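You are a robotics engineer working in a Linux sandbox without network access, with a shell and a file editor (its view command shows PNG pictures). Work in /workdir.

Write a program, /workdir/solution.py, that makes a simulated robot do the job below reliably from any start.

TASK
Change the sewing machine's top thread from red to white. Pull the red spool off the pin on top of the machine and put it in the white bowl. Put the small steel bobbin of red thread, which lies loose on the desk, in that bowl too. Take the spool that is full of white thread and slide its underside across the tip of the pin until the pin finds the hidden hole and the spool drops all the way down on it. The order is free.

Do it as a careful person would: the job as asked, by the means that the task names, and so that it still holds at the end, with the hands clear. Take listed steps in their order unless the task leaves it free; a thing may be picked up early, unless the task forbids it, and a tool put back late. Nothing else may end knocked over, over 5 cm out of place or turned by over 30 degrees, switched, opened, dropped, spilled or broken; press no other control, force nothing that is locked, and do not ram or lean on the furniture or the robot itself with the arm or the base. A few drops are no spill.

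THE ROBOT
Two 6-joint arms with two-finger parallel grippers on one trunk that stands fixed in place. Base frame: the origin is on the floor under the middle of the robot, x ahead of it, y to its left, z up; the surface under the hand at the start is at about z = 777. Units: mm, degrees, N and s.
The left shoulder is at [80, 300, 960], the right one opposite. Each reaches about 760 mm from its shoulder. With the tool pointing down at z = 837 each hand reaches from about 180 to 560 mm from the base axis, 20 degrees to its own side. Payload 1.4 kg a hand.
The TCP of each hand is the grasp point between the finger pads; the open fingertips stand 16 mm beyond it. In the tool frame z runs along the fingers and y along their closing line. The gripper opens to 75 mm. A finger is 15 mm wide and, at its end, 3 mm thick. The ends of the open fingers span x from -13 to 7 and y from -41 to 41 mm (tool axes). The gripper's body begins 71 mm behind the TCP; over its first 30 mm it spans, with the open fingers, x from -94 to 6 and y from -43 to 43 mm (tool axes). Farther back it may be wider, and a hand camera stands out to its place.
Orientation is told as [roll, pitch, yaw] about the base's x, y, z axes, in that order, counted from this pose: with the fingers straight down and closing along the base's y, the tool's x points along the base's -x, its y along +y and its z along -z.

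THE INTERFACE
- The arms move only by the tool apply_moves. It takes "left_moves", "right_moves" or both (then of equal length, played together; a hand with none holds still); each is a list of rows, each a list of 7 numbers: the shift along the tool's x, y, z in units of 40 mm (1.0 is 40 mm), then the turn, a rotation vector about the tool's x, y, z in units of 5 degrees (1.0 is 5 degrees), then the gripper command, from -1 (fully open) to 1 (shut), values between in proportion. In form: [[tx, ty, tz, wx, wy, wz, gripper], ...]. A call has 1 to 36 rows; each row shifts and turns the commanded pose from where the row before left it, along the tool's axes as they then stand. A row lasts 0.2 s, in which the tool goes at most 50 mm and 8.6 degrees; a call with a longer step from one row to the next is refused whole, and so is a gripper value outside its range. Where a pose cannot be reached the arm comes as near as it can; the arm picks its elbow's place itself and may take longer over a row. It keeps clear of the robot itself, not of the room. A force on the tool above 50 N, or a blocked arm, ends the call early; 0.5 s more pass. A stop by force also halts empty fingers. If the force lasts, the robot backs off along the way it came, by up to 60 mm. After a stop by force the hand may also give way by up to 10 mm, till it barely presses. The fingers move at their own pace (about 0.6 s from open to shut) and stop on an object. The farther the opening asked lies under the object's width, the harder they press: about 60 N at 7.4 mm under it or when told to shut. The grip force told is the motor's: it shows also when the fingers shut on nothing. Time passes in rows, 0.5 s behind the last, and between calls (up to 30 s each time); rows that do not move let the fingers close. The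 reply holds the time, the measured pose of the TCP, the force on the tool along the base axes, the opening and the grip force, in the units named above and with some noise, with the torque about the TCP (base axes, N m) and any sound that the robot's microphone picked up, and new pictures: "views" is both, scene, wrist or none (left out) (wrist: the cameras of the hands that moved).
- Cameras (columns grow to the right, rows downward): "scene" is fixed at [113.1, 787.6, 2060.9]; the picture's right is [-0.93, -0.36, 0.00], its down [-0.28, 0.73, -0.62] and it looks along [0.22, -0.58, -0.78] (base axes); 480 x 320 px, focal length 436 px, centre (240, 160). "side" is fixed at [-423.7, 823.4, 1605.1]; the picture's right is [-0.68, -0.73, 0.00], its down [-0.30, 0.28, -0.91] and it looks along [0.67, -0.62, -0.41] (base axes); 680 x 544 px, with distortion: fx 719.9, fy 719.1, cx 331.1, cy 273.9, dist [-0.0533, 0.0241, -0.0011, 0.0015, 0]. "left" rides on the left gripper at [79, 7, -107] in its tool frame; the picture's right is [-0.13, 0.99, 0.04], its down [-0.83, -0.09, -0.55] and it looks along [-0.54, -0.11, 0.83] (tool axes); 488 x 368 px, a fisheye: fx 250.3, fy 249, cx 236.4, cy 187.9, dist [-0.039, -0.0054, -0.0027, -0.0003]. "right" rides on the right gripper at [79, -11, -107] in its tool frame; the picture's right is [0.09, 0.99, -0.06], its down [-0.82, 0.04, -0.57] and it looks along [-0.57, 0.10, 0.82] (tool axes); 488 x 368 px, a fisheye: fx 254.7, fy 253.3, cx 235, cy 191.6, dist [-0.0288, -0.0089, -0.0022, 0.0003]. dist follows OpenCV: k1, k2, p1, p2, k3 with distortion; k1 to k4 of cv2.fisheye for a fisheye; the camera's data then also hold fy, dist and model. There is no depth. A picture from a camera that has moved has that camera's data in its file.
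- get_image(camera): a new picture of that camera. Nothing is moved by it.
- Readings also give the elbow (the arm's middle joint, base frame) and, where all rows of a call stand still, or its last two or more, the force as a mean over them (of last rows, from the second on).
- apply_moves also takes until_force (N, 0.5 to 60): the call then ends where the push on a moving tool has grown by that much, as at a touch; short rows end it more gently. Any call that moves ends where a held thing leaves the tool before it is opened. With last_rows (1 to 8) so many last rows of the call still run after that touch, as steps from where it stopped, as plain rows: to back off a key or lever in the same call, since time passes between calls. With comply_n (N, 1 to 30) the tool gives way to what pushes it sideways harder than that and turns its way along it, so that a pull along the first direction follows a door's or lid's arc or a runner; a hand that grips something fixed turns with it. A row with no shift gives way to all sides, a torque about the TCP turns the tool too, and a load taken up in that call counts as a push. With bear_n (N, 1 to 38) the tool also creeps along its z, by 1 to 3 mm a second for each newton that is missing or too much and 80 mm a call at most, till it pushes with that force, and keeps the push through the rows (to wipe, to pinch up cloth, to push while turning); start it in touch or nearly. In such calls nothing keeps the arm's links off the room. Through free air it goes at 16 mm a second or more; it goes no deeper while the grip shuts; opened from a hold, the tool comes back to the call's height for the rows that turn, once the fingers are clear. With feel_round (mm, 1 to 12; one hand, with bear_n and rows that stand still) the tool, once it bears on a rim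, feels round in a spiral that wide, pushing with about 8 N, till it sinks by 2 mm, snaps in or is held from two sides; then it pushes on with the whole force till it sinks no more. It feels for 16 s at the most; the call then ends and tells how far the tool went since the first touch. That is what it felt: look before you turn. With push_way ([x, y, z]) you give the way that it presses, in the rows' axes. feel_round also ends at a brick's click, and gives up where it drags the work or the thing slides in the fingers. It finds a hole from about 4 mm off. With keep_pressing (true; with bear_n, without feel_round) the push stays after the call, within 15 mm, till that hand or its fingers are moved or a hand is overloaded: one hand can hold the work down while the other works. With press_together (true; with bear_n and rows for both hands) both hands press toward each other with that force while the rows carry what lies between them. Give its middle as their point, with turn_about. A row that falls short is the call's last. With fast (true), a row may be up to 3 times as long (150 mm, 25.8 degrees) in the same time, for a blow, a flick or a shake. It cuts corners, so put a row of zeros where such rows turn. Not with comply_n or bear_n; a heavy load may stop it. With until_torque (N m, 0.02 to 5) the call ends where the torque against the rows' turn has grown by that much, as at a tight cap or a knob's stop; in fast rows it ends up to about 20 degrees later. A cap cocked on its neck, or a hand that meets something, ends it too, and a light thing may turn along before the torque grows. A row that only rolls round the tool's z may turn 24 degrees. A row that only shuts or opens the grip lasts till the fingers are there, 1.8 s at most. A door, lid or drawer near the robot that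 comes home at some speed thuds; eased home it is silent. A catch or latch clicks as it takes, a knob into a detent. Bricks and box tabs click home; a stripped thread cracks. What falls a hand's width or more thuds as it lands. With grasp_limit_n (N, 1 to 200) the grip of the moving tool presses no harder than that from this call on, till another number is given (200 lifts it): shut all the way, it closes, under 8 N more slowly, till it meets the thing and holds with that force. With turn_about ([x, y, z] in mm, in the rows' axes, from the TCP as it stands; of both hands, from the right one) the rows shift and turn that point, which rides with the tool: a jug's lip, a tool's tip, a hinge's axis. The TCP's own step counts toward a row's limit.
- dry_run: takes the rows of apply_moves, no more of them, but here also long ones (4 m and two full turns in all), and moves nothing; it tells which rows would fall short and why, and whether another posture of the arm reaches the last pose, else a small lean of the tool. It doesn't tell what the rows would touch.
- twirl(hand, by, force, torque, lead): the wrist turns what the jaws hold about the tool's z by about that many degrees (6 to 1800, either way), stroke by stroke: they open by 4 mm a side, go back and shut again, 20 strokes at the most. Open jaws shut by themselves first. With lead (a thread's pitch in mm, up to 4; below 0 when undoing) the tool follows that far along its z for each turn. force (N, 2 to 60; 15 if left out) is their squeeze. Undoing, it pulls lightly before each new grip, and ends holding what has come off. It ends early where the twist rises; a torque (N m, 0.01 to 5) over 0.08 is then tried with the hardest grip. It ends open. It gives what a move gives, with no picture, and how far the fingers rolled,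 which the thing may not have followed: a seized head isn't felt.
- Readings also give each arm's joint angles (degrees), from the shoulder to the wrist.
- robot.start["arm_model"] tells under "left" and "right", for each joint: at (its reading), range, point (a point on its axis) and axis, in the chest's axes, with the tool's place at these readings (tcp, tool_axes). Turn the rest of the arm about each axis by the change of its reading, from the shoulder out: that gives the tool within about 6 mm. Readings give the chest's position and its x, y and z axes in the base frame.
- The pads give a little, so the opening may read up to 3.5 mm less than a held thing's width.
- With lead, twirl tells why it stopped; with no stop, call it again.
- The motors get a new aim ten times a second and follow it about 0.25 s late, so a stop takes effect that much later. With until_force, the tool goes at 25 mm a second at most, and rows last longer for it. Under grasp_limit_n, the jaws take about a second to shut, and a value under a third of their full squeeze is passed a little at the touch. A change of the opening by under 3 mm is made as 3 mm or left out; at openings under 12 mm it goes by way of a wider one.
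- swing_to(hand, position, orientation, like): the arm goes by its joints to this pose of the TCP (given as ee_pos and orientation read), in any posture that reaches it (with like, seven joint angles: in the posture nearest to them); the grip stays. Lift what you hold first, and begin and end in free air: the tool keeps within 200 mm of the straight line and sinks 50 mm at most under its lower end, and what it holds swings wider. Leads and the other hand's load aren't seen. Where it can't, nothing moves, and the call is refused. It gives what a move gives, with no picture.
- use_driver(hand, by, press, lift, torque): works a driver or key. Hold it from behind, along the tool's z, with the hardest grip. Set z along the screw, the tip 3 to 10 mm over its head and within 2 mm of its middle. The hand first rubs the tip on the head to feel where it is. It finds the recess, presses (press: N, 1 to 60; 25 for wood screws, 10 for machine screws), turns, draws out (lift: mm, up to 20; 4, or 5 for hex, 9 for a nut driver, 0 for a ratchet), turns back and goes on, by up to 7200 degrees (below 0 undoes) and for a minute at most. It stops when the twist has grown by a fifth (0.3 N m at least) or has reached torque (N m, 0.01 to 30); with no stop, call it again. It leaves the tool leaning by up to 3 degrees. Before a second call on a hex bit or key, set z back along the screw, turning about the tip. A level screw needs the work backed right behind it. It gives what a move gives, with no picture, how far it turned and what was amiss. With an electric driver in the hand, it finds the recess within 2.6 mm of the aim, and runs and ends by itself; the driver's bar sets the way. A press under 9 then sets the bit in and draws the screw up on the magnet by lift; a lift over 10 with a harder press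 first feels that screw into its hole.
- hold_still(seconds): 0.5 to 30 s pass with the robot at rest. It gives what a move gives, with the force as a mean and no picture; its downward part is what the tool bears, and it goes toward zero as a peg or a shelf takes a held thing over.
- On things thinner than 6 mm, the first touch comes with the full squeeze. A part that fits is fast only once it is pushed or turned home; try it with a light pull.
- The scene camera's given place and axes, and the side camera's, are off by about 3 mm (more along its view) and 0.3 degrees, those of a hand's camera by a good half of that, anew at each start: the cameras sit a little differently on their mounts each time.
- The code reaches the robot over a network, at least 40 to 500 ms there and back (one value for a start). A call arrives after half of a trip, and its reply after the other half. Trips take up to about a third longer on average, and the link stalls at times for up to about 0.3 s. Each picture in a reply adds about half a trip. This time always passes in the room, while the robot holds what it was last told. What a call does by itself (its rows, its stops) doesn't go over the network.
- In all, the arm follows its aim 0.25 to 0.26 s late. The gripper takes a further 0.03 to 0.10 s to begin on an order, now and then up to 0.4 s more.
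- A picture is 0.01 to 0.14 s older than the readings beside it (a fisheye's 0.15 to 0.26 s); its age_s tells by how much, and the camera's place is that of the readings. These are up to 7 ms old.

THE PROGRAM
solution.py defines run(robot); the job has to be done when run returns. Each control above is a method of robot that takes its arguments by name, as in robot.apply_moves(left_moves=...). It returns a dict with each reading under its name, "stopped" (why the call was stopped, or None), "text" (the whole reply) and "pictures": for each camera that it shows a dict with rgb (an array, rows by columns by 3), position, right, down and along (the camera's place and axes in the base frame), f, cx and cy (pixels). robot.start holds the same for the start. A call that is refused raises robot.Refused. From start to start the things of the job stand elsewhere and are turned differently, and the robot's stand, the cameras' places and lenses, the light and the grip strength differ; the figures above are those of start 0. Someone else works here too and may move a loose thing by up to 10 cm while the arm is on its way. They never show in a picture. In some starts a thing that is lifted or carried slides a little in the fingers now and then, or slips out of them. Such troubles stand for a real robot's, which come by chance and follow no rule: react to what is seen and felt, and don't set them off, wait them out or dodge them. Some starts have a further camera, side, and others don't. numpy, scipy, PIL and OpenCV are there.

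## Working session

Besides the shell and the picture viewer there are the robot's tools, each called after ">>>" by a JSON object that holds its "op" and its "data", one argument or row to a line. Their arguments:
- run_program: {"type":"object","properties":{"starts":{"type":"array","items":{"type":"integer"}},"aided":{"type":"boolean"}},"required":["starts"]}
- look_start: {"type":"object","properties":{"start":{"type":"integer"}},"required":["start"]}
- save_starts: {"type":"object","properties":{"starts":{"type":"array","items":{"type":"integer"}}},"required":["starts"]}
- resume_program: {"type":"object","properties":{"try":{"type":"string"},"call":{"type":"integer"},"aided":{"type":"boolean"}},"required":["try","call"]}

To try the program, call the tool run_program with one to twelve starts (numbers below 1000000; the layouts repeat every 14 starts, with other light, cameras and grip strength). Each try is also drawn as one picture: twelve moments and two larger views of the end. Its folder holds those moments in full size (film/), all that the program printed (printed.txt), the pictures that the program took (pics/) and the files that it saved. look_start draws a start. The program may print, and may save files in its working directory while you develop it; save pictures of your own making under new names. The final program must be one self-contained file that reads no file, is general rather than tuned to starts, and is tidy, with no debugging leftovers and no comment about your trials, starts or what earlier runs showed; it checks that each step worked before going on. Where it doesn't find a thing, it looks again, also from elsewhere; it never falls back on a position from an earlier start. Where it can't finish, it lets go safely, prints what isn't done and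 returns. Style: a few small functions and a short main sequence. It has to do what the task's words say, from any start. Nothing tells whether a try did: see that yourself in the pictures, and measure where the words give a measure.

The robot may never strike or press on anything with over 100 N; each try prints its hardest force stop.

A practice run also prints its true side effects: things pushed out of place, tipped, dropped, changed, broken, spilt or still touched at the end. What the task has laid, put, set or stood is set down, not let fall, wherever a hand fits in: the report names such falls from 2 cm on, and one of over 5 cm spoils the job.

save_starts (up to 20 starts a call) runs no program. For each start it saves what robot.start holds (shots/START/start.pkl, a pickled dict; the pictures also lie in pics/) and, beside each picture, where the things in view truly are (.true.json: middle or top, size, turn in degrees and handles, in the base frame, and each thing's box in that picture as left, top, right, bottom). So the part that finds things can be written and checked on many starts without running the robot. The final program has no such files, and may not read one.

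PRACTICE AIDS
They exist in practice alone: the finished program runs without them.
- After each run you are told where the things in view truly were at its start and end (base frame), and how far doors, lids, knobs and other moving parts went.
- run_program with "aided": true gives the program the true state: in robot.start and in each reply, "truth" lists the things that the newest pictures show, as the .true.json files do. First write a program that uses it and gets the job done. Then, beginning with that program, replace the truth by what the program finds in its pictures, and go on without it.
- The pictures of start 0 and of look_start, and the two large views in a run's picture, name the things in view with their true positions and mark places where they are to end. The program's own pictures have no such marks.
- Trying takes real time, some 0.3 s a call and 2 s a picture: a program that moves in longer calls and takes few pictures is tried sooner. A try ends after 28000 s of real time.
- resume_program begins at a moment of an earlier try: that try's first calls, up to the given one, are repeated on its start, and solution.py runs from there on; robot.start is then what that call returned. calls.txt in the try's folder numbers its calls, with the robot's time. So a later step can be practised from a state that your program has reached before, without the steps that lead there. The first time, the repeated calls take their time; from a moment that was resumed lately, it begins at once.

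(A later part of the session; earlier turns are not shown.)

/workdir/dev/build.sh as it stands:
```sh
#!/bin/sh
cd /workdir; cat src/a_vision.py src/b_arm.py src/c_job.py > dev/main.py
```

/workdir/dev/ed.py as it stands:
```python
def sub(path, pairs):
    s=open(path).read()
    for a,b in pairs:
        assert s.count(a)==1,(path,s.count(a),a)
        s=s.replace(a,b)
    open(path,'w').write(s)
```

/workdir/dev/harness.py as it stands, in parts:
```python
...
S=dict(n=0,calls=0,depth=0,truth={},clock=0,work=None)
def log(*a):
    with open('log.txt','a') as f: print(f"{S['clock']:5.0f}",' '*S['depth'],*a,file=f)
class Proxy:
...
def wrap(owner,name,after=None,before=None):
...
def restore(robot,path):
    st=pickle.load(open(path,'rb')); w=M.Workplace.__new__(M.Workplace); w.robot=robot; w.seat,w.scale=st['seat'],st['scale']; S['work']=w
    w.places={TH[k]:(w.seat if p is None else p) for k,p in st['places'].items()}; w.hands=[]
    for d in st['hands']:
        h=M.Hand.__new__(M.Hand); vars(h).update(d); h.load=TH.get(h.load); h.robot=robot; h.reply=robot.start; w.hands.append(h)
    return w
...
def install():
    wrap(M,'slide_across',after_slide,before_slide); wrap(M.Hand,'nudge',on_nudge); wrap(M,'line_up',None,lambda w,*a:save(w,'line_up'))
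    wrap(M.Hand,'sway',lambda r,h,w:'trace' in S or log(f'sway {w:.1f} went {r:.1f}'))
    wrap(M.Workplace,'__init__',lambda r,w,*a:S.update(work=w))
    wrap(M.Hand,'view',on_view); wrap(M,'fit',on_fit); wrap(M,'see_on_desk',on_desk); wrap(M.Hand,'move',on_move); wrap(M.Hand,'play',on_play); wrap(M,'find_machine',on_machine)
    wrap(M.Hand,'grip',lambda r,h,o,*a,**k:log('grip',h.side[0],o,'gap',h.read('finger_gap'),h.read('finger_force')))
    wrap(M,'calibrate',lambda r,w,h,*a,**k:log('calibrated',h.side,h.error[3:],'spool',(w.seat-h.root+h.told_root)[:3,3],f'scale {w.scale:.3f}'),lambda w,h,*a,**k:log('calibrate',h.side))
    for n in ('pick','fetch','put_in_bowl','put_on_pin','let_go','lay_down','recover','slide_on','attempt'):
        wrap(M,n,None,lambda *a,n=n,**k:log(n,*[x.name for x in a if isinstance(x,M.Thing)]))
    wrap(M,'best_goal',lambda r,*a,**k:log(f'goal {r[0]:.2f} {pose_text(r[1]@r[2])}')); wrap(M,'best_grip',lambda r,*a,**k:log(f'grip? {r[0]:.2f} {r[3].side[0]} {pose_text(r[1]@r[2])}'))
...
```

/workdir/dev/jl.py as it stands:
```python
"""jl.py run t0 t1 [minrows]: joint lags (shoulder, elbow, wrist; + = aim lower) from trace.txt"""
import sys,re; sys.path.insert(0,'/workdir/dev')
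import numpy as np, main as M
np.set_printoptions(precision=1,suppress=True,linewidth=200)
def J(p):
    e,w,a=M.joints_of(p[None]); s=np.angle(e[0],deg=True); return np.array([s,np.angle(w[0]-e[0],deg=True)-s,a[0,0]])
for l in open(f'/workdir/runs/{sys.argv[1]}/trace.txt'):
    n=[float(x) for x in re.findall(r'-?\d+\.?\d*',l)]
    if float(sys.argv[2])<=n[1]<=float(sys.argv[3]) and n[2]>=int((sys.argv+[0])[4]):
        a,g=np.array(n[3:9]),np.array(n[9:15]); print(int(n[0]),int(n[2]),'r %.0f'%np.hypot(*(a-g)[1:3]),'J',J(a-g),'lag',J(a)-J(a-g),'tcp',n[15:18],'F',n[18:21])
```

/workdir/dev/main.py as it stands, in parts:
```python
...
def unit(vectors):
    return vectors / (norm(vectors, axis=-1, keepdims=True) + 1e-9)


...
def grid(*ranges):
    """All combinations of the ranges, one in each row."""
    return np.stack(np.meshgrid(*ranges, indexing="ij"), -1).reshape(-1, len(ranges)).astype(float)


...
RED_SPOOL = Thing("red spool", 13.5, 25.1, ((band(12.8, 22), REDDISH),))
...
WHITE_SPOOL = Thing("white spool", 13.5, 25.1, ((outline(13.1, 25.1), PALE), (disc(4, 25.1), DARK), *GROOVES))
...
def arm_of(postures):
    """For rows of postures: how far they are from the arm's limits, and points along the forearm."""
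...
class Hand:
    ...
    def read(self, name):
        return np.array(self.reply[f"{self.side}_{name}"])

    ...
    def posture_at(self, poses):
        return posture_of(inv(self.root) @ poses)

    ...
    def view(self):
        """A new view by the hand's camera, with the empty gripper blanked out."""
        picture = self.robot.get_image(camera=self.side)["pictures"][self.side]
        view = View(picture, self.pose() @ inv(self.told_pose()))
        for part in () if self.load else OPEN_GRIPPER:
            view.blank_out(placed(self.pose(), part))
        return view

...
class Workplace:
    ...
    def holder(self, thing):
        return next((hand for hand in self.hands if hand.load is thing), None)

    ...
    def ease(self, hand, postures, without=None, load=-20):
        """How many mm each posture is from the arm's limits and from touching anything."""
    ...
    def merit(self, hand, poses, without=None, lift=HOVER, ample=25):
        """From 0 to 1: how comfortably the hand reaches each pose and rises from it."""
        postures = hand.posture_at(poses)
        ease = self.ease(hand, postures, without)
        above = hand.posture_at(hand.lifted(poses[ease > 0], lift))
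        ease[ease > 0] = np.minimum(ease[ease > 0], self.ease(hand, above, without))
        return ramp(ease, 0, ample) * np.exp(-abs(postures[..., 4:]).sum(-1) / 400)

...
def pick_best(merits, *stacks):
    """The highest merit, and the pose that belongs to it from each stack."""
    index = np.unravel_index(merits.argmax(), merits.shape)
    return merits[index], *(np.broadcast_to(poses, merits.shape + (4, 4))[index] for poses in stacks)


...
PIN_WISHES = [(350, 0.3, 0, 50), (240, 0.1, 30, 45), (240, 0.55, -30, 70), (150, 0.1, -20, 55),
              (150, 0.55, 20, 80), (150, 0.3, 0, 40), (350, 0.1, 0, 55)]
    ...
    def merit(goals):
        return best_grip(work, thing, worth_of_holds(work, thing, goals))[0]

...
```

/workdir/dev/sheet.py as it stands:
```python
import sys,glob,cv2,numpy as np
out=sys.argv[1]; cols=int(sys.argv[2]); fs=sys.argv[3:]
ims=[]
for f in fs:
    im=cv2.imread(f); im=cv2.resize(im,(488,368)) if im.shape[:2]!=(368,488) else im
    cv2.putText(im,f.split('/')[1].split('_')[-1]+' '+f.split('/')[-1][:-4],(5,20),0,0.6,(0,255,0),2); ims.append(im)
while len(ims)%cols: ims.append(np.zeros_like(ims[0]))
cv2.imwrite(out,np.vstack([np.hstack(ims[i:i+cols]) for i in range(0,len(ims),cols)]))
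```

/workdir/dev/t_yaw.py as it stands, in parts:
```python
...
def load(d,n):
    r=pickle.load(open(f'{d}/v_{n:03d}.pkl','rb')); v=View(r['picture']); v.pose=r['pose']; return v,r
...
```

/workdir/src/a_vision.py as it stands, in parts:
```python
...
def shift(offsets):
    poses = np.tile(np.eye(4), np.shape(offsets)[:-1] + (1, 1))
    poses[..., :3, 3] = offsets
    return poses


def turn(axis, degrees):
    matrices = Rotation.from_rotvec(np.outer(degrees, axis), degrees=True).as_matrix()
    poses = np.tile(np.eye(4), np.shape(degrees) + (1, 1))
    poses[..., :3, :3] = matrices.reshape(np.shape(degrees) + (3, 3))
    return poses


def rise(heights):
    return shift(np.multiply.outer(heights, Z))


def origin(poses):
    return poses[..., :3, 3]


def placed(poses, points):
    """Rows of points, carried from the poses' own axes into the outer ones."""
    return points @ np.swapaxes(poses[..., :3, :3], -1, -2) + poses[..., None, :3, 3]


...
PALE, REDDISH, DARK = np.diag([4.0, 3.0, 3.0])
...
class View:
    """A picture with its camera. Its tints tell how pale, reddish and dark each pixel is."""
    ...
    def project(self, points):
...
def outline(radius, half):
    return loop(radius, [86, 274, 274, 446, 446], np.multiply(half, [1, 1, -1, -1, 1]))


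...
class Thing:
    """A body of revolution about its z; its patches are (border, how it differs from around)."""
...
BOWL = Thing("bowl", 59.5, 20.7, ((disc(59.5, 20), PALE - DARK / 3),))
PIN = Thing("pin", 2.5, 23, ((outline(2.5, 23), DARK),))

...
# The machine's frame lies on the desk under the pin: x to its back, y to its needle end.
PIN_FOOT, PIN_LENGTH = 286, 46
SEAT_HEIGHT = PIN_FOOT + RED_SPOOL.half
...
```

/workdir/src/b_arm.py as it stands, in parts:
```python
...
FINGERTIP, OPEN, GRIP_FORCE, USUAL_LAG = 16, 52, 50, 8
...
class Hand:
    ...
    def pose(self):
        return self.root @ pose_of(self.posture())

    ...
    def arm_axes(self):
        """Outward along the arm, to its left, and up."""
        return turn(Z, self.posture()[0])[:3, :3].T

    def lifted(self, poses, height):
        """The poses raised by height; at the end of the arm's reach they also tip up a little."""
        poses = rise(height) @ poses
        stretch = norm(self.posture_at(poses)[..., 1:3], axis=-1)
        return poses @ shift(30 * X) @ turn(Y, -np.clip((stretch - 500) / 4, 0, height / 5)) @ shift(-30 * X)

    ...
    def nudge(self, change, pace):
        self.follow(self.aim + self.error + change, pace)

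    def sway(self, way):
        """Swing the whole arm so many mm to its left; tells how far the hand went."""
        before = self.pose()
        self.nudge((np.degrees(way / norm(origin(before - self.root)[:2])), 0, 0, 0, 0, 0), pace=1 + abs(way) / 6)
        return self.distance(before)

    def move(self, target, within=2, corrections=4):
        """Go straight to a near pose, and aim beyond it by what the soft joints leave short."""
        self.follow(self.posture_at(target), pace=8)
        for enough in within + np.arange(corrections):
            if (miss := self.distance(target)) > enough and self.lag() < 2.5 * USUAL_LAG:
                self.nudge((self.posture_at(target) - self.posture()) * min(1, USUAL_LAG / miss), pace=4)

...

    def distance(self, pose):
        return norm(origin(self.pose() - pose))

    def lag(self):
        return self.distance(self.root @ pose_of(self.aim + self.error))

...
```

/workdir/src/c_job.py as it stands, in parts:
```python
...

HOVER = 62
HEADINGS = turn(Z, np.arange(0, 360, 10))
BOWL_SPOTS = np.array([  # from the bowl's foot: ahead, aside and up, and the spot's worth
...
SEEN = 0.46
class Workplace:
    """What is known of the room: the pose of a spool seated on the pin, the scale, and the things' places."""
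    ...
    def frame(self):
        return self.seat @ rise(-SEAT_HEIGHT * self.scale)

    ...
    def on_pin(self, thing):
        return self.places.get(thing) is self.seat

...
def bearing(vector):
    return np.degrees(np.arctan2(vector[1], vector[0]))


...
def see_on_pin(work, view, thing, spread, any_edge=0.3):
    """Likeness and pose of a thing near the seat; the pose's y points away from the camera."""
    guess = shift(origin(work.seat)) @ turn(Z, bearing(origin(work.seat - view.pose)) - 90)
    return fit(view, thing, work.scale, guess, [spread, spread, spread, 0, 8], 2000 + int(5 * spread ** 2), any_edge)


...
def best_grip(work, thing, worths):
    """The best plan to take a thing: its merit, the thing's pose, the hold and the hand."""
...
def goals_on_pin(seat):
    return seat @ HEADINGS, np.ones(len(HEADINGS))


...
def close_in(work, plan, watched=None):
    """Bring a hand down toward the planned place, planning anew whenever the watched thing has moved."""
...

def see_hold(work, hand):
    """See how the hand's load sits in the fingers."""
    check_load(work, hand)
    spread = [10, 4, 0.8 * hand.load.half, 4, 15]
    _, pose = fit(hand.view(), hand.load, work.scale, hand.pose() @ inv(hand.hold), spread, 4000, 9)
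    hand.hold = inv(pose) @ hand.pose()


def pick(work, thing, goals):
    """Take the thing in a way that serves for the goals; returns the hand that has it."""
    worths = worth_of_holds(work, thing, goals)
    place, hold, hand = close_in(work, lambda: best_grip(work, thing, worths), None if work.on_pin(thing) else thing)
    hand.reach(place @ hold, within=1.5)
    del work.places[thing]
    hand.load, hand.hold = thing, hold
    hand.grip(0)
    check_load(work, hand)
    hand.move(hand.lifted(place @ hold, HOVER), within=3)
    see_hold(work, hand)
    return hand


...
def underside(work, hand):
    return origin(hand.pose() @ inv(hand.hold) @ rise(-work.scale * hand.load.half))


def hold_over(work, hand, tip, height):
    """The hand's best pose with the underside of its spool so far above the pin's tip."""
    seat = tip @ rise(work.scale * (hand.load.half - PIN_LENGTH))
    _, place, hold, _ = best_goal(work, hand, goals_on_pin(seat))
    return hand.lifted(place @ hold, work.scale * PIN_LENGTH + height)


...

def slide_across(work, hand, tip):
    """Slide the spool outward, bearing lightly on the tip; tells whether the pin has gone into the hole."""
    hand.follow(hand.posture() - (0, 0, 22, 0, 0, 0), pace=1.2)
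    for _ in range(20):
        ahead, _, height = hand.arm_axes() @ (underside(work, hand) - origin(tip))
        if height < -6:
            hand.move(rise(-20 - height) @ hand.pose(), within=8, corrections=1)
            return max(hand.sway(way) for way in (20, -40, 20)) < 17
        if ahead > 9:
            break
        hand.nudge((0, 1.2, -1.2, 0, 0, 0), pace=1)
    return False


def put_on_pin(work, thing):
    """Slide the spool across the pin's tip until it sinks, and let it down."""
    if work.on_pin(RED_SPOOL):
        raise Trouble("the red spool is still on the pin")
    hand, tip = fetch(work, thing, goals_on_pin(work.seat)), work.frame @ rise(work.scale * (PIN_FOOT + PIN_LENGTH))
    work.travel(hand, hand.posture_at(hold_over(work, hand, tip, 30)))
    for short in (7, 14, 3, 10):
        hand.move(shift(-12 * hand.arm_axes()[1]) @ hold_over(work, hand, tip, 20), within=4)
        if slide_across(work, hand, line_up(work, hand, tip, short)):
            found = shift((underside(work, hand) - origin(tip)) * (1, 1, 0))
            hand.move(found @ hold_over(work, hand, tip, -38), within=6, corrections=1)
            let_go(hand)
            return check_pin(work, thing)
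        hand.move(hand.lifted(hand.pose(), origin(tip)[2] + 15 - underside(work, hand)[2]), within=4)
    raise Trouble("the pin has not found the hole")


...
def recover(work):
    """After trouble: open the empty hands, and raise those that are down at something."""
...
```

```bash
cd /workdir && cat > dev/t_ray.py <<'E'
import sys,glob,re,pickle; sys.path.insert(0,'/workdir/dev')
import numpy as np, main as M
num=lambda s:[float(x) for x in re.findall(r'-?\d+\.?\d*',s)]
for g in sys.argv[1:]:
  for d in sorted(glob.glob('/workdir/runs/'+g)):
    for l in open(d+'/log.txt'):
        if ' pin ' in l and 'fit' in l: n=int(re.search(r'v(\d+)',l)[1]); m,_,y,z=num(l.split('pin')[1])[:4]
        if 'slide from' in l: s=num(l.split('from')[1])
        if 'slid ' in l and m>0.45:
            t=np.array([num(x) for x in l.split() if x.count(',')==2]); k=np.argmax(t[:,2]<min(-6,t[0,2]-3))
            v=pickle.load(open(f'{d}/v_{n:03d}.pkl','rb')); view=M.View(v['picture']); view.pose=v['pose']
            w=M.Workplace.__new__(M.Workplace); w.seat,w.scale=v['seat'],v['scale']
            tip0=M.origin(w.frame@M.rise(w.scale*332)); m2,p=M.see_on_pin(w,view,M.PIN,14); tip=M.origin(p@M.rise(w.scale*23))
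            r=tip-M.origin(view.pose); h=np.hypot(*r[:2]); sl=r[2]/h; y2=(tip-tip0)[:2]@r[:2]/h; z2=(tip-tip0)[2]
            zc=np.median(t[:max(k,1),2])+z
            print(d[-11:].replace('_start','s'),l.split()[2][0],f'slope {sl:5.2f} fit {y:3.0f} {z:3.0f} wide {y2:3.0f} {z2:3.0f} z@seat {z2-sl*y2:4.1f} contact {zc:4.1f} ray-depth {y2+(zc-z2)/sl:4.0f} drop {t[k-1,0]+y:3.0f} truepin {s[0]+y-s[3]-26*np.sin(np.radians(s[6])):3.0f} tilt {min(s[6],180-s[6]):.0f}')
E
python3 dev/t_ray.py '02[0-4]*'
```

```text
/020s4 T slope -0.03 fit   3   2 wide   8   4 z@seat  4.2 contact  2.8 ray-depth   41 drop   2 truepin  -1 tilt 6
/020s7 T slope -0.18 fit  -4   3 wide  -6   6 z@seat  4.7 contact -15.0 ray-depth  107 drop   1 truepin  -1 tilt 8
021s10 T slope -0.42 fit   0   0 wide   1   2 z@seat  2.5 contact  1.5 ray-depth    2 drop  -8 truepin  -4 tilt 6
021s11 F slope -0.27 fit   2   2 wide   7   3 z@seat  4.9 contact  4.0 ray-depth    3 drop   7 truepin  -7 tilt 4
021s11 T slope -0.27 fit   1  -3 wide   4  -2 z@seat -0.9 contact -17.8 ray-depth   62 drop  -5 truepin  -6 tilt 5
/021s5 T slope -0.25 fit   1  -2 wide   2  -0 z@seat  0.4 contact -20.7 ray-depth   84 drop  -4 truepin  -6 tilt 8
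/021s6 T slope  0.11 fit  -1   2 wide  -1   5 z@seat  4.9 contact  3.5 ray-depth  -12 drop   0 truepin  -0 tilt 4
/021s8 T slope -0.28 fit   1   2 wide   1   4 z@seat  4.2 contact -4.1 ray-depth   30 drop  -2 truepin  -1 tilt 4
/021s9 T slope  0.39 fit  -2   2 wide  -3   4 z@seat  5.6 contact -20.8 ray-depth  -68 drop  -4 truepin  -6 tilt 8
/022s0 F slope  0.13 fit  -2   1 wide  -3   3 z@seat  3.5 contact -17.2 ray-depth -158 drop -17 truepin  -2 tilt 5
/022s0 F slope  0.15 fit  -0   0 wide  11   9 z@seat  7.7 contact -19.7 ray-depth -189 drop -16 truepin  -1 tilt 4
/022s0 T slope  0.17 fit   0   6 wide   7   9 z@seat  8.2 contact -20.7 ray-depth -166 drop   0 truepin  -2 tilt 4
022s15 F slope  0.04 fit  -3   2 wide  -4   4 z@seat  4.0 contact -20.4 ray-depth -655 drop -12 truepin   2 tilt 6
022s15 F slope  0.04 fit  -0   4 wide  -7   5 z@seat  5.7 contact -18.0 ray-depth -544 drop -17 truepin   3 tilt 5
022s15 T slope  0.07 fit  -0   3 wide  -7   4 z@seat  4.9 contact  4.9 ray-depth   -1 drop   7 truepin   3 tilt 5
022s16 T slope  0.35 fit  -2  -2 wide -10   1 z@seat  4.8 contact  3.5 ray-depth   -4 drop  -2 truepin   3 tilt 3
022s17 T slope -0.26 fit   2  -2 wide  10  -4 z@seat -1.7 contact -18.0 ray-depth   63 drop  -2 truepin  -3 tilt 2
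022s23 T slope  0.36 fit  -3   2 wide   2   9 z@seat  8.7 contact  3.8 ray-depth  -14 drop  -3 truepin   2 tilt 3
022s26 F slope  0.13 fit   2  -2 wide   8  -0 z@seat -1.5 contact -22.6 ray-depth -160 drop -16 truepin   1 tilt 6
022s26 F slope  0.15 fit  -1   1 wide  -2   3 z@seat  3.5 contact -22.1 ray-depth -174 drop -20 truepin   1 tilt 5
022s26 T slope  0.20 fit  -0  -1 wide   5   8 z@seat  7.6 contact  4.2 ray-depth  -17 drop   2 truepin   2 tilt 4
022s27 T slope  0.43 fit   1   1 wide   2   3 z@seat  2.2 contact -0.2 ray-depth   -6 drop  -4 truepin  -2 tilt 8
023s28 T slope  0.13 fit  -1  -2 wide   7  11 z@seat  9.8 contact  5.4 ray-depth  -35 drop   3 truepin   2 tilt 6
023s32 F slope  0.11 fit   5   2 wide  13   5 z@seat  3.7 contact -19.9 ray-depth -208 drop   1 truepin  28 tilt 3
023s32 F slope  0.09 fit   7   3 wide  13   5 z@seat  4.0 contact -17.7 ray-depth -246 drop  -7 truepin  30 tilt 3
023s32 F slope  0.08 fit   7   2 wide  14   5 z@seat  3.9 contact -19.6 ray-depth -278 drop   2 truepin  29 tilt 3
023s32 F slope  0.14 fit   7   3 wide  14   5 z@seat  2.6 contact -19.6 ray-depth -163 drop  -3 truepin  29 tilt 4
023s32 F slope  0.14 fit   7   3 wide  14   4 z@seat  2.5 contact -19.9 ray-depth -162 drop  -8 truepin  30 tilt 4
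023s32 F slope  0.15 fit   7   4 wide  14   5 z@seat  2.7 contact -19.4 ray-depth -152 drop   2 truepin  30 tilt 4
023s32 F slope  0.14 fit   3   5 wide  14   4 z@seat  2.5 contact -16.7 ray-depth -134 drop  -3 truepin  31 tilt 4
023s32 F slope  0.13 fit   6   2 wide  13   5 z@seat  3.3 contact -20.8 ray-depth -191 drop  -8 truepin  29 tilt 4
023s32 F slope  0.15 fit   7   4 wide  14   5 z@seat  3.2 contact -19.3 ray-depth -154 drop   2 truepin  30 tilt 4
023s32 F slope  0.14 fit   7   4 wide  14   5 z@seat  3.2 contact -19.0 ray-depth -160 drop  -3 truepin  30 tilt 3
023s32 F slope  0.13 fit   7   4 wide  14   5 z@seat  3.3 contact -19.0 ray-depth -166 drop  -8 truepin  30 tilt 4
023s32 F slope  0.13 fit   7   4 wide  14   5 z@seat  3.4 contact -18.9 ray-depth -172 drop   0 truepin  30 tilt 4
023s32 F slope  0.12 fit   7   2 wide  14   5 z@seat  3.8 contact -21.5 ray-depth -216 drop  -4 truepin  30 tilt 3
023s32 F slope  0.12 fit   7   4 wide  14   5 z@seat  3.4 contact -19.1 ray-depth -182 drop  -9 truepin  30 tilt 3
023s32 F slope  0.14 fit   7   4 wide  14   5 z@seat  3.2 contact -18.9 ray-depth -163 drop   1 truepin  30 tilt 3
023s35 T slope  0.39 fit   3   1 wide   5   3 z@seat  1.3 contact  0.9 ray-depth   -1 drop  -0 truepin   2 tilt 1
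023s41 T slope  0.66 fit  -3   7 wide   2  13 z@seat 11.6 contact  3.0 ray-depth  -13 drop   5 truepin  -9 tilt 7
024s32 T slope -0.08 fit  -2   4 wide  11   6 z@seat  7.1 contact -0.2 ray-depth   87 drop  -2 truepin   4 tilt 11
024s37 T slope  0.35 fit   2   4 wide   4   7 z@seat  5.3 contact  4.7 ray-depth   -2 drop  -0 truepin   2 tilt 4
024s41 F slope  0.73 fit  -0   3 wide  -4  14 z@seat 16.5 contact  2.4 ray-depth  -19 drop   4 truepin -11 tilt 7
024s41 T slope  0.72 fit  -5   7 wide  -5  13 z@seat 16.6 contact  1.5 ray-depth  -21 drop   3 truepin -12 tilt 7
024s55 T slope  0.35 fit   1   1 wide   2   3 z@seat  2.5 contact -20.9 ray-depth  -66 drop   1 truepin   3 tilt 7
```

```bash
cd /workdir; python3 - <<'E'
import sys; sys.path.insert(0,'dev')
from ed import sub
sub('src/a_vision.py',[('Thing("pin", 2.5, 23, ((outline(2.5, 23), DARK),))','Thing("pin", 2.5, 25, ((outline(2.5, 25), DARK),))'),
('PIN_FOOT, PIN_LENGTH = 286, 46','PIN_FOOT, PIN_LENGTH = 286, 2 * PIN.half')])
sub('src/b_arm.py',[('''    def distance(self, pose):''','''    def pull_up(self, height):
        """Raise the hand; as long as its load sticks, wiggle it and pull a little harder."""
        target = self.lifted(self.pose(), height)
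        self.move(target, within=6)
        for _ in range(3):
            if self.distance(target) > 2.5 * USUAL_LAG:
                self.nudge((0, 0, 0, -2, 0, 0), pace=4)
                self.wiggle()

    def distance(self, pose):'''),
('''    def move(self, target''','''    def wiggle(self):
        """Sway the arm to both sides; tells how much play the hand has."""
        return max(self.sway(way) for way in (20, -40, 20))

    def move(self, target''')])
sub('src/c_job.py',[
('''    hand.move(hand.lifted(place @ hold, HOVER), within=3)
''','''    hand.pull_up(lift)
'''),
('''    place, hold, hand = close_in(work, lambda: best_grip(work, thing, worths), None if work.on_pin(thing) else thing)
''','''    watched, lift = (None, PIN_LENGTH + OVER_PIN) if work.on_pin(thing) else (thing, HOVER)
    place, hold, hand = close_in(work, lambda: best_grip(work, thing, worths), watched)
'''),
('HOVER = 62\n','HOVER, OVER_PIN = 62, 28\n'),
('''    see_hold(work, hand)
    outward, aside, _ = hand.arm_axes()
    hand.move(shift(-short * outward - 5 * aside) @ hold_over(work, hand, tip, 7))
''','''    offset = shift((-short, -5, 0) @ hand.arm_axes())
    hand.move(offset @ hold_over(work, hand, tip, OVER_PIN), within=4)
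    see_hold(work, hand)
    hand.move(offset @ hold_over(work, hand, tip, 5))
'''),
('''            return max(hand.sway(way) for way in (20, -40, 20)) < 17
''','''            return is_threaded(work, hand)
'''),
('''def slide_across(''','''def is_threaded(work, hand):
    """Whether the spool in the hand hides the pin's tip and is held from both sides."""
    bare = see_on_pin(work, hand.view(), PIN, 7)[0]
    return hand.wiggle() < 14 and bare < SEEN


def slide_across('''),
('(0, 0, 22, 0, 0, 0), pace=1.2','(0, 0, 24, 0, 0, 0), pace=1.2'),
('hold_over(work, hand, tip, 30)))','hold_over(work, hand, tip, OVER_PIN)))'),
('''    for short in (7, 14, 3, 10):
        hand.move(shift(-12 * hand.arm_axes()[1]) @ hold_over(work, hand, tip, 20), within=4)
''','''    for short in (8, 15, 3, 11, 19):
'''),
('hold_over(work, hand, tip, -38)','hold_over(work, hand, tip, -42)'),
('''        hand.move(hand.lifted(hand.pose(), origin(tip)[2] + 15 - underside(work, hand)[2]), within=4)
''','''        hand.pull_up(origin(tip)[2] + OVER_PIN - underside(work, hand)[2])
'''),
])
sub('dev/harness.py',[("    wrap(M.Workplace,'__init__'","    wrap(M.Hand,'wiggle',lambda r,h:log(f'wiggle {r:.1f} lag {h.lag():.0f}'))\n    wrap(M.Workplace,'__init__'")])
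E
sh dev/build.sh; cat > dev/exp_cycle.py <<'E'
import sys; sys.path.insert(0,'/workdir/dev')
import numpy as np, harness as H, main as M, traceback
def go(robot,state,n=6):
    H.install(); w=H.restore(H.Proxy(robot),state)
    for x in robot.start.get('truth') or []: H.S['truth'][x['name']]=x
    for i in range(n):
        try:
            M.put_on_pin(w,M.WHITE_SPOOL); print(w.on_pin(M.WHITE_SPOOL),H.S['truth']['white thread spool']['centre'])
            if not w.on_pin(M.WHITE_SPOOL): return
            M.pick(w,M.WHITE_SPOOL,M.goals_on_pin(w.seat))
        except M.Trouble as e: print(e); M.recover(w)
E
cat > solution.py <<'E'
import sys
sys.path.insert(0, '/workdir/dev')
import exp_cycle
def run(robot): exp_cycle.go(robot, '/workdir/runs/024_start41/state_207.pkl')
E
cat > dev/slides.py <<'E'
"""slides.py glob...: per slide, relative to the seat: start, landing, drop; true pin; bare-pin marks before/after, wiggle."""
import sys,glob,re
import numpy as np
num=lambda s:[float(x) for x in re.findall(r'-?\d+\.?\d*',s)]
for g in sys.argv[1:]:
  for d in sorted(glob.glob('/workdir/runs/'+g)):
    pins=[]; s=None
    for l in open(d+'/log.txt'):
        if 'STATE' in l: pins=[]
        if ' pin ' in l and 'fit' in l: pins.append([num(l.split('pin')[1])[i] for i in (0,2,3)])
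        if 'slide from' in l: s=num(l.split('from')[1]); P=pins[-1]; n=len(pins); wig=np.nan; s+=[np.nan]*4*('true centre {' in l) ; true='true centre [' in l
        if 'wiggle' in l:
            wig=num(l.split('wiggle')[1])[0]
            if s is None: print('   stuck:',l.strip())
        if 'slid ' in l:
            t=[num(x) for x in l.split() if x.count(',')==2]; hole=next((p for p in t if p[2]<-6),[np.nan])[0]; y=P[1]
            tp=f'truepin {s[0]+y-s[3]-26*np.sin(np.radians(s[6])):.0f} lat {s[4]:.1f}' if true else ''
            print(d.split('/')[-1].replace('_start','s'),l.split()[2][0],f'n{len(t):2d} looks {n} z {s[2]:.0f} start {s[0]+y:.0f} land {t[0][0]+y:.0f} drop {hole+y:.0f} {tp} | pin {P[0]:.2f}>{pins[-1][0]:.2f} wig {wig:.0f}'); s=None
E
```

```text
(no output)
```

>>> {"op": "resume_program", "data": {
  "try": "024_start41",
  "call": 207,
  "aided": true
}}

```text
start 41: the program ran to its end; ended at 489 s after 65 calls; force stops 0; side effects: none; picture: runs/027_start41/film.png
truly, at the start (base frame, mm): red thread spool middle [762.0, -191.0, 1121.0], turned -7.0 degrees; button bowl middle [604.0, -430.0, 813.0], turned 46.0 degrees; red bobbin middle [552.0, -130.0, 797.0], turned 111.0 degrees; white thread spool middle [625.0, -77.0, 817.0], turned 94.0 degrees; spool pin top [762.0, -191.0, 1094.0], turned -7.0 degrees; soft tape measure middle [513.0, 224.0, 791.0], its own corners [[428.0, -570.0, 791.0], [615.0, 1017.0, 791.0], [598.0, 1019.0, 791.0], [411.0, -568.0, 791.0]], 100% lying open; stitch length dial middle [669.0, -188.0, 934.0], turned to -20.0 degrees (shut -60.0, open 60.0); speed slider middle [657.0, -158.0, 838.0], slid to 0.0 (shut 0.0, open 43.0); blue test strip middle [677.0, 346.0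, 791.0], its own corners [[589.0, 300.0, 791.0], [760.0, 295.0, 791.0], [764.0, 390.0, 791.0], [594.0, 395.0, 791.0]], 100% lying open; stitch pattern dial middle [669.0, -188.0, 1016.0], turned to -35.0 degrees (shut -35.0, open 35.0); hand wheel middle [741.0, -284.0, 1033.0], turned to 0.0 degrees (shut 0.0, open 360.0); bobbin cover middle [713.0, 88.0, 868.0], slid to 0.0 (shut 0.0, open 34.0); start button middle [722.0, 89.0, 972.0], slid to -0.0 (shut 0.0, open 3.0); reverse button middle [722.0, 89.0, 1014.0], slid to -0.0 (shut 0.0, open 3.0); sewing machine middle [767.0, -63.0, 969.0], turned -97.0 degrees
truly, at the end (base frame, mm): red thread spool middle [603.0, -432.0, 811.0], turned 40.0 degrees; button bowl middle [603.0, -428.0, 813.0], turned 46.0 degrees; red bobbin middle [619.0, -411.0, 808.0], turned -122.0 degrees; white thread spool middle [762.0, -192.0, 1121.0], turned -24.0 degrees; spool pin top [762.0, -191.0, 1094.0], turned -7.0 degrees; stitch pattern dial middle [669.0, -188.0, 1016.0], turned to -35.0 degrees (shut -35.0, open 35.0); hand wheel middle [741.0, -284.0, 1033.0], turned to 0.0 degrees (shut 0.0, open 360.0); stitch length dial middle [669.0, -188.0, 934.0], turned to -20.0 degrees (shut -60.0, open 60.0); sewing machine middle [767.0, -63.0, 969.0], turned -97.0 degrees; speed slider middle [657.0, -158.0, 838.0], slid to 0.0 (shut 0.0, open 43.0); presser foot lever middle [795.0, -2.0, 975.0], turned to 37.9 degrees (shut 0.0, open 38.0); reverse button middle [722.0, 89.0, 1014.0], slid to -0.0 (shut 0.0, open 3.0); start button middle [722.0, 89.0, 972.0], slid to -0.0 (shut 0.0, open 3.0); soft tape measure middle [513.0, 224.0, 791.0], its own corners [[428.0, -570.0, 791.0], [615.0, 1017.0, 791.0], [598.0,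 1019.0, 791.0], [411.0, -568.0, 791.0]], 100% lying open; needle bar middle [788.0, 78.0, 938.0], slid to 0.1 (shut 0.0, open 30.0)
truly, parts that move: stitch length dial turns from -60 (shut) to 60 (open) degrees: -20 at the start, -20 to -20 on the way, -20 at the end; speed slider slides from 0 (shut) to 43 (open) mm: 0 at the start, 0 to 0 on the way, 0 at the end; stitch pattern dial turns from -35 (shut) to 35 (open) degrees: -35 at the start, -35 to -35 on the way, -35 at the end; hand wheel turns from 0 (shut) to 360 (open) degrees: 0 at the start, 0 to 0 on the way, 0 at the end; bobbin cover slides from 0 (shut) to 34 (open) mm: 0 at the start, 0 to 0 on the way, 0 at the end; start button slides from 0 (shut) to 3 (open) mm: -0 at the start, -0 to -0 on the way, -0 at the end; reverse button slides from 0 (shut) to 3 (open) mm: -0 at the start, -0 to -0 on the way, -0 at the end; presser foot lever turns from 0 (shut) to 38 (open) degrees: 38 at the start, 37.9 to 38 on the way, 37.9 at the end
False [762.0, -192.0, 1121.0]
```

```bash
cd /workdir && python3 dev/slides.py '027*'; grep -B1 "let_go" runs/027_start41/log.txt | grep move | sed 's/  */ /g' | cut -c1-90; grep -A1 "grip r 0" runs/027_start41/log.txt | grep move | sed 's/  */ /g' | cut -c1-90
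```

```text
027s41 F n14 looks 3 z -1 start -7 land -6 drop 6 truepin -13 lat -0.6 | pin 0.51>0.19 wig 30
027s41 T n 3 looks 7 z -2 start -14 land -11 drop -11 truepin -13 lat -3.3 | pin 0.53>0.35 wig 10
 477 move r [ 746. -195.5 1128.1] tilt 87 hd -5 err [0.2 0.4 5. ] F [-5.5 -2.2 -0.7] gap 2
```

```bash
cd /workdir && grep "fit\|slid" runs/027_start41/log.txt | sed 's/  */ /g' | cut -c1-200 | awk 'NR<=7||NR>=15'; python3 dev/sheet.py dev/s.png 4 runs/027_start41/o_004.png runs/027_start41/o_005.png runs/027_start41/o_014.png runs/027_start41/o_015.png
```

```text
 410 fit v1 white spool 0.44 off [ 0.7 -0.6 2.9] turn -0.9 dist 142
 413 fit v2 pin 0.50 off [-1.7 -1.7 5. ] turn 0.4 dist 120
 415 fit v3 pin 0.50 off [-1.8 -4.5 4.8] turn 0.8 dist 118
 416 fit v4 pin 0.51 off [-1.3 -4.5 3.9] turn 0.6 dist 119
 416 slide from [-2.7 0.6 -0.7] true centre [ 2.9 -0.6 81. ] 173 posture [ 12.4 440.4 240.7 81.5 16.8 -2.5]
 436 fit v5 pin 0.19 off [ 0.2 -3.2 2.1] turn -3.6 dist 117
 441 slid False -1,1,-3 -1,1,-3 -1,1,-3 -1,0,-3 0,1,-2 1,0,-2 2,0,-3 4,0,-2 5,0,-2 6,0,-2 11,1,-21 12,19,-19 10,-11,-20 11,-2,-19 [-9.3 -3.2 -2.4]
 463 fit v13 pin 0.53 off [-0.5 -2. 2.9] turn 0.6 dist 127
 463 slide from [-11.6 -1. -2.3] true centre [-3.8 -3.3 80. ] 173 posture [ 11.9 432.7 241.3 81.7 16. -2.3]
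 471 fit v14 pin 0.35 off [ 1.7 -1.3 -4.4] turn 0.5 dist 128
 476 slid True -9,6,-16 -9,-4,-16 -9,0,-16 [-5. -0.5 -0.6]
 489 fit v15 white spool 0.23 off [2.6 2.1 0.2] turn -0.9 dist 311
```

View /workdir/dev/s.png

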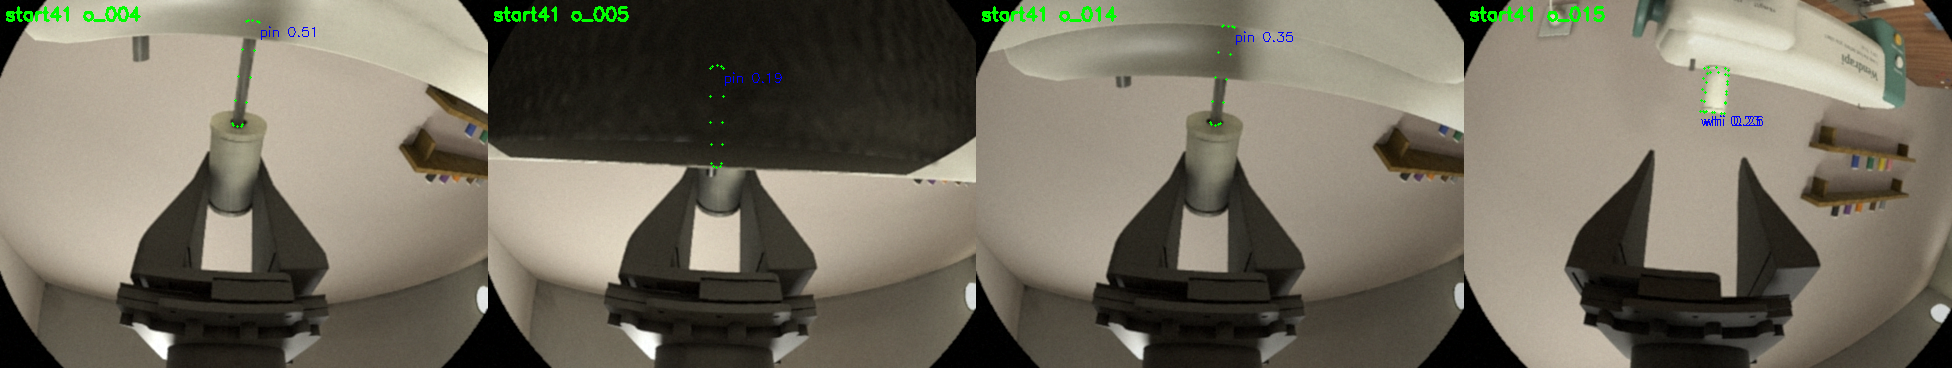

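```bash
cd /workdir && cat > dev/t_ray.py <<'E'
import sys,glob,re,pickle; sys.path.insert(0,'/workdir/dev')
import numpy as np, main as M, cv2
num=lambda s:[float(x) for x in re.findall(r'-?\d+\.?\d*',s)]
T=[];R=[]
for g in sys.argv[1:]:
  for d in sorted(glob.glob('/workdir/runs/'+g)):
    if '023_start32' in d: continue
    for l in open(d+'/log.txt'):
        if 'fit' in l and 'white' in l: n=int(re.search(r'v(\d+)',l)[1])
        if ' pin ' in l and 'fit' in l: m,_,y,z=num(l.split('pin')[1])[:4]
        if 'slide from' in l and m>0.45:
            s=num(l.split('from')[1])
            v=pickle.load(open(f'{d}/v_{n:03d}.pkl','rb')); view=M.View(v['picture']); view.pose=v['pose']
            w=M.Workplace.__new__(M.Workplace); w.seat,w.scale=v['seat'],v['scale']
            guess=M.shift(M.origin(w.seat))@M.turn(M.Z,M.bearing(M.origin(w.seat-view.pose))-90); o=[]
            for sp in ([15,15,15,0,8],[15,15,3,0,8]):
                m2,p=M.fit(view,M.PIN,w.scale,guess,sp,4000); o+=list((np.linalg.inv(guess)@p)[1:3,3])
            r=M.origin(w.seat-view.pose); sl=(r[2]+25)/np.hypot(*r[:2]); tp=s[0]+y-s[3]-26*np.sin(np.radians(s[6]))
            R.append([tp]+o); print(d[-11:].replace('_start','s'),f'slope {sl:5.2f} m {m2:.2f} y,z {o[0]:3.0f} {o[1]:3.0f} | {o[2]:3.0f} {o[3]:3.0f} truepin {tp:3.0f}')
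            u=view.project(M.origin(p)[None])[0]; im=cv2.resize(cv2.getRectSubPix(np.ascontiguousarray(v['picture']['rgb'][...,::-1]),(60,170),(float(u[0]),float(u[1]))),(120,340),interpolation=cv2.INTER_CUBIC)
            for q in (view.project(M.placed(p,w.scale*np.array([(a,0,b) for a in(-2.5,2.5) for b in(-25,25)])))-u)*2+(60,170): cv2.circle(im,(int(q[0]),int(q[1])),2,(0,255,0),-1)
            T.append(im); break
T+=[0*T[0]]*(len(T)%2); cv2.imwrite('/workdir/dev/s.png',np.vstack([np.hstack(T[:len(T)//2]),np.hstack(T[len(T)//2:])]))
R=np.array(R); print('sd true',R[:,0].std().round(1),[( (R[:,k]-R[:,0]).mean().round(1),(R[:,k]-R[:,0]).std().round(1)) for k in (1,3)])
E
python3 dev/t_ray.py '02[0-47]*' | sed 's/np.float64//g'
```

```text
/020s4 slope -0.11 m 0.53 y,z  13  -0 |  13  -0 truepin  -1
/020s7 slope -0.34 m 0.57 y,z  -2   2 |   0   1 truepin  -1
021s10 slope -0.49 m 0.52 y,z   2  -0 |   2  -0 truepin  -4
021s11 slope -0.35 m 0.52 y,z   1  -1 |  -1   0 truepin  -7
/021s5 slope -0.37 m 0.56 y,z  -2  -1 |  -3  -0 truepin  -6
/021s6 slope  0.12 m 0.53 y,z   5   2 |   5   2 truepin  -0
/021s8 slope -0.35 m 0.45 y,z   3   3 |   5   2 truepin  -1
/021s9 slope  0.32 m 0.54 y,z   9   7 |   1   1 truepin  -6
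/022s0 slope  0.09 m 0.60 y,z   5   3 |  -1   2 truepin  -2
022s15 slope  0.04 m 0.62 y,z   3   0 |   3   0 truepin   2
022s16 slope  0.28 m 0.39 y,z   6   2 |   4   1 truepin   3
022s17 slope -0.32 m 0.51 y,z   5  -2 |   3  -1 truepin  -3
022s23 slope  0.30 m 0.33 y,z  -1   1 |  -1   1 truepin   2
022s26 slope  0.14 m 0.55 y,z   5   3 |   2   2 truepin   1
022s27 slope  0.42 m 0.53 y,z   7   5 |  -0   2 truepin  -2
023s28 slope  0.15 m 0.57 y,z  -2   1 |  -2   1 truepin   2
023s35 slope  0.31 m 0.55 y,z   8   3 |  11   3 truepin   2
023s41 slope  0.52 m 0.50 y,z  -3   7 |   1  -0 truepin  -9
024s32 slope -0.17 m 0.52 y,z  14  -1 |  14  -1 truepin   4
024s37 slope  0.29 m 0.39 y,z   7   4 |  -2   1 truepin   2
024s41 slope  0.56 m 0.51 y,z   1  10 |  -1   0 truepin -11
024s55 slope  0.38 m 0.61 y,z  -1   2 |  -1   1 truepin   3
027s41 slope  0.59 m 0.45 y,z  -3  14 |  -4   2 truepin -13
sd true 4.7 [((5.5), (5.0)), ((4.0), (5.1))]
```

View /workdir/dev/s.png

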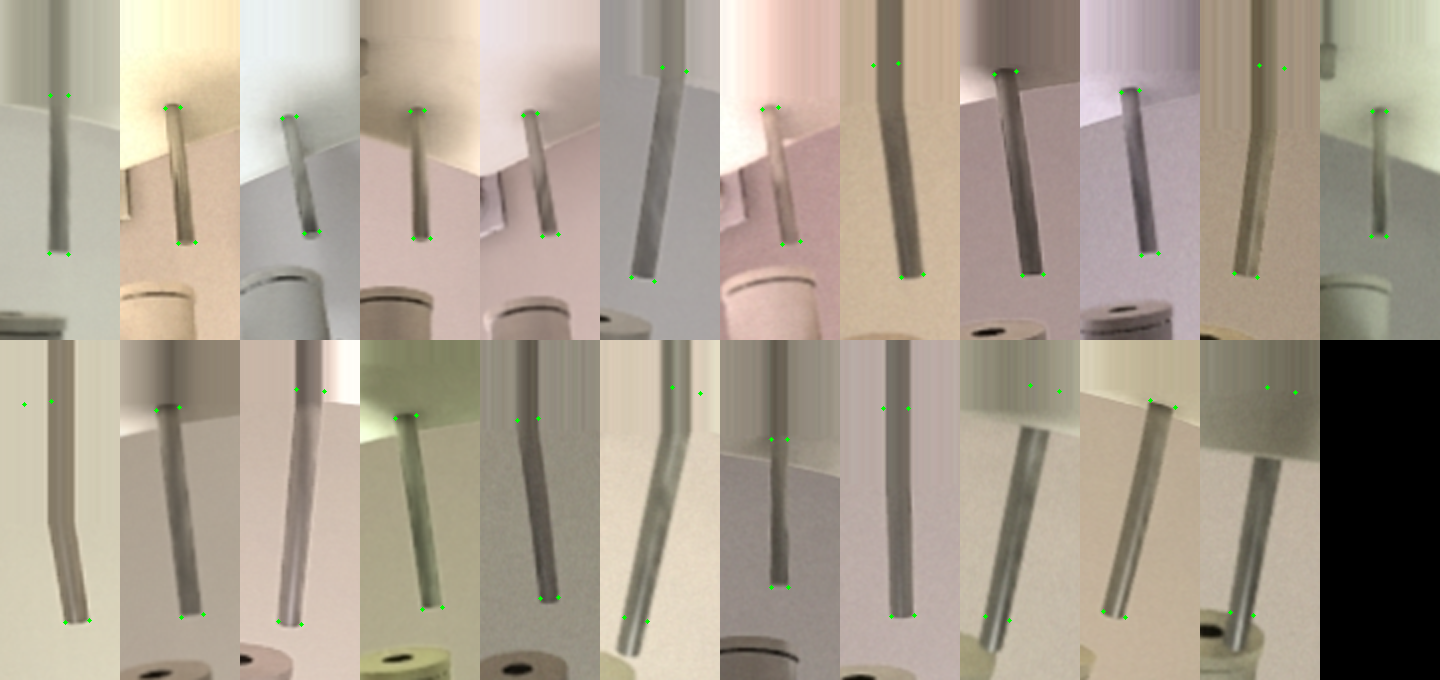

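```bash
cd /workdir; cat > dev/t_vp2.py <<'E'
import sys,glob,re,pickle; sys.path.insert(0,'/workdir/dev')
import numpy as np, main as M, harness as H
from main import *
def viewpoint(work, hand, point, distance, upward, heading, pitch,k,pw):
    changes = grid(np.geomspace(0.7, 2.5, 14), range(-60, 61, 10), range(-40, 41, 5))
    sight = placed(hand.mount, np.outer(distance * changes[:, 0], unit(np.array([0, -upward, 1]))))
    facing = turn(Z, bearing(point - origin(hand.root)) + heading + changes[:, 1]) @ turn(Y, 180 - pitch - changes[:, 2])
    poses = shift(point) @ facing @ shift(-sight)
    cost = k * abs(np.log(changes[:, 0])) + abs(changes[:, 1:]).sum(1) / 60
    from_above = origin(poses @ hand.mount)[:, 2] > point[2] - 15
    m,p=pick_best(work.merit(hand, poses, lift=0, ample=50) ** pw * np.exp(-cost) * from_above, poses)
    q=hand.posture_at(p); sl=arm_of((q-hand.error)[None])[0][0]; e=work.ease(hand,q)
    return f"{norm(origin(p@hand.mount)-point):.0f}/{e:.0f}{'s' if sl<=e else 'r'}"
class R: start=None
for f in ['024_start41','024_start37','022_start16','021_start6']:
    w=H.restore(R,sorted(glob.glob(f'/workdir/runs/{f}/state*'))[0]); w.places[RED_SPOOL]=w.seat; h=w.holder(WHITE_SPOOL)
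    for k,pw in ((3,2),(6,2),(6,1)): print(f[-7:],k,pw,*[viewpoint(w,h,origin(w.seat),*x,k,pw) for x in PIN_WISHES+[(150,.55,0,80)]])
for d in sorted(glob.glob('/workdir/runs/02[1-47]*')):
    L=open(d+'/log.txt').read().split('\n'); o=[]
    for i,l in enumerate(L):
        if 'fit' in l and 'white' in l:
            n=int(re.search(r'v(\d+)',l)[1]); v=pickle.load(open(f'{d}/v_{n:03d}.pkl','rb'))
            if v['gap']<45: continue
            view=M.View(v['picture']); view.pose=v['pose']; w=M.Workplace.__new__(M.Workplace); w.seat,w.scale=v['seat'],v['scale']
            t=v['truth']; on=norm(np.subtract(t['white thread spool']['centre'],t['spool pin']['top'])[:2])<5
            o.append(f"{'ON' if on else 'off'} {l.split('spool')[1].split()[0]}/{see_on_pin(w,view,PIN,10)[0]:.2f}")
    print(*o,end=' | ')
E
python3 dev/t_vp2.py
```

```text
start41 3 2 362/94s 302/46s 249/64s 308/52s 208/57s 280/65s 362/52s 208/70s
start41 6 2 362/94s 302/46s 249/64s 308/52s 208/57s 280/65s 362/52s 189/38s
start41 6 1 362/94s 302/46s 249/45s 308/52s 189/38s 253/28s 362/52s 189/38s
start37 3 2 362/62s 274/47s 249/58r 280/49r 171/45r 230/44s 362/103r 171/46r
start37 6 2 362/62s 274/47s 249/58r 280/49r 171/45r 189/32s 362/103r 171/46r
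start37 6 1 362/62s 274/47s 249/58r 280/49r 155/32s 189/32s 362/103r 155/32s
start16 3 2 362/81s 302/53s 249/63s 308/51s 189/49s 230/59r 362/111s 189/55s
start16 6 2 362/81s 302/53s 249/63s 308/51s 189/49s 230/59r 362/111s 189/55s
start16 6 1 362/81s 302/53s 249/93s 308/51s 141/23s 208/31s 362/111s 141/23r
_start6 3 2 362/51s 249/68r 249/61s 189/45r 171/51r 189/49r 362/76s 171/50r
_start6 6 2 362/51s 249/68r 249/61s 189/45r 155/41r 189/49r 362/76s 155/39r
_start6 6 1 362/51s 249/59r 249/76s 171/28r 155/41r 155/23r 362/76s 155/39r
ON 0.40/0.45 | ON 0.30/0.34 | ON 0.39/0.40 | ON 0.41/0.38 | ON 0.33/0.31 | ON 0.34/0.30 | ON 0.47/0.34 | ON 0.40/0.39 | ON 0.33/0.34 | ON 0.27/0.26 | ON 0.35/0.30 | ON 0.33/0.31 | ON 0.34/0.20 | off 0.09/0.63 ON 0.45/0.40 | off 0.19/0.12 | off 0.09/0.62 ON 0.35/0.40 | off 0.11/0.59 off 0.18/0.57 off 0.19/0.56 off 0.12/0.56 off 0.13/0.56 | off 0.17/0.63 off 0.16/0.63 ON 0.36/0.38 | off 0.12/0.54 ON 0.36/0.23 | off 0.11/0.58 off 0.11/0.57 off 0.10/0.58 | off 0.12/0.60 ON 0.31/0.23 | ON 0.23/0.17 | 
```

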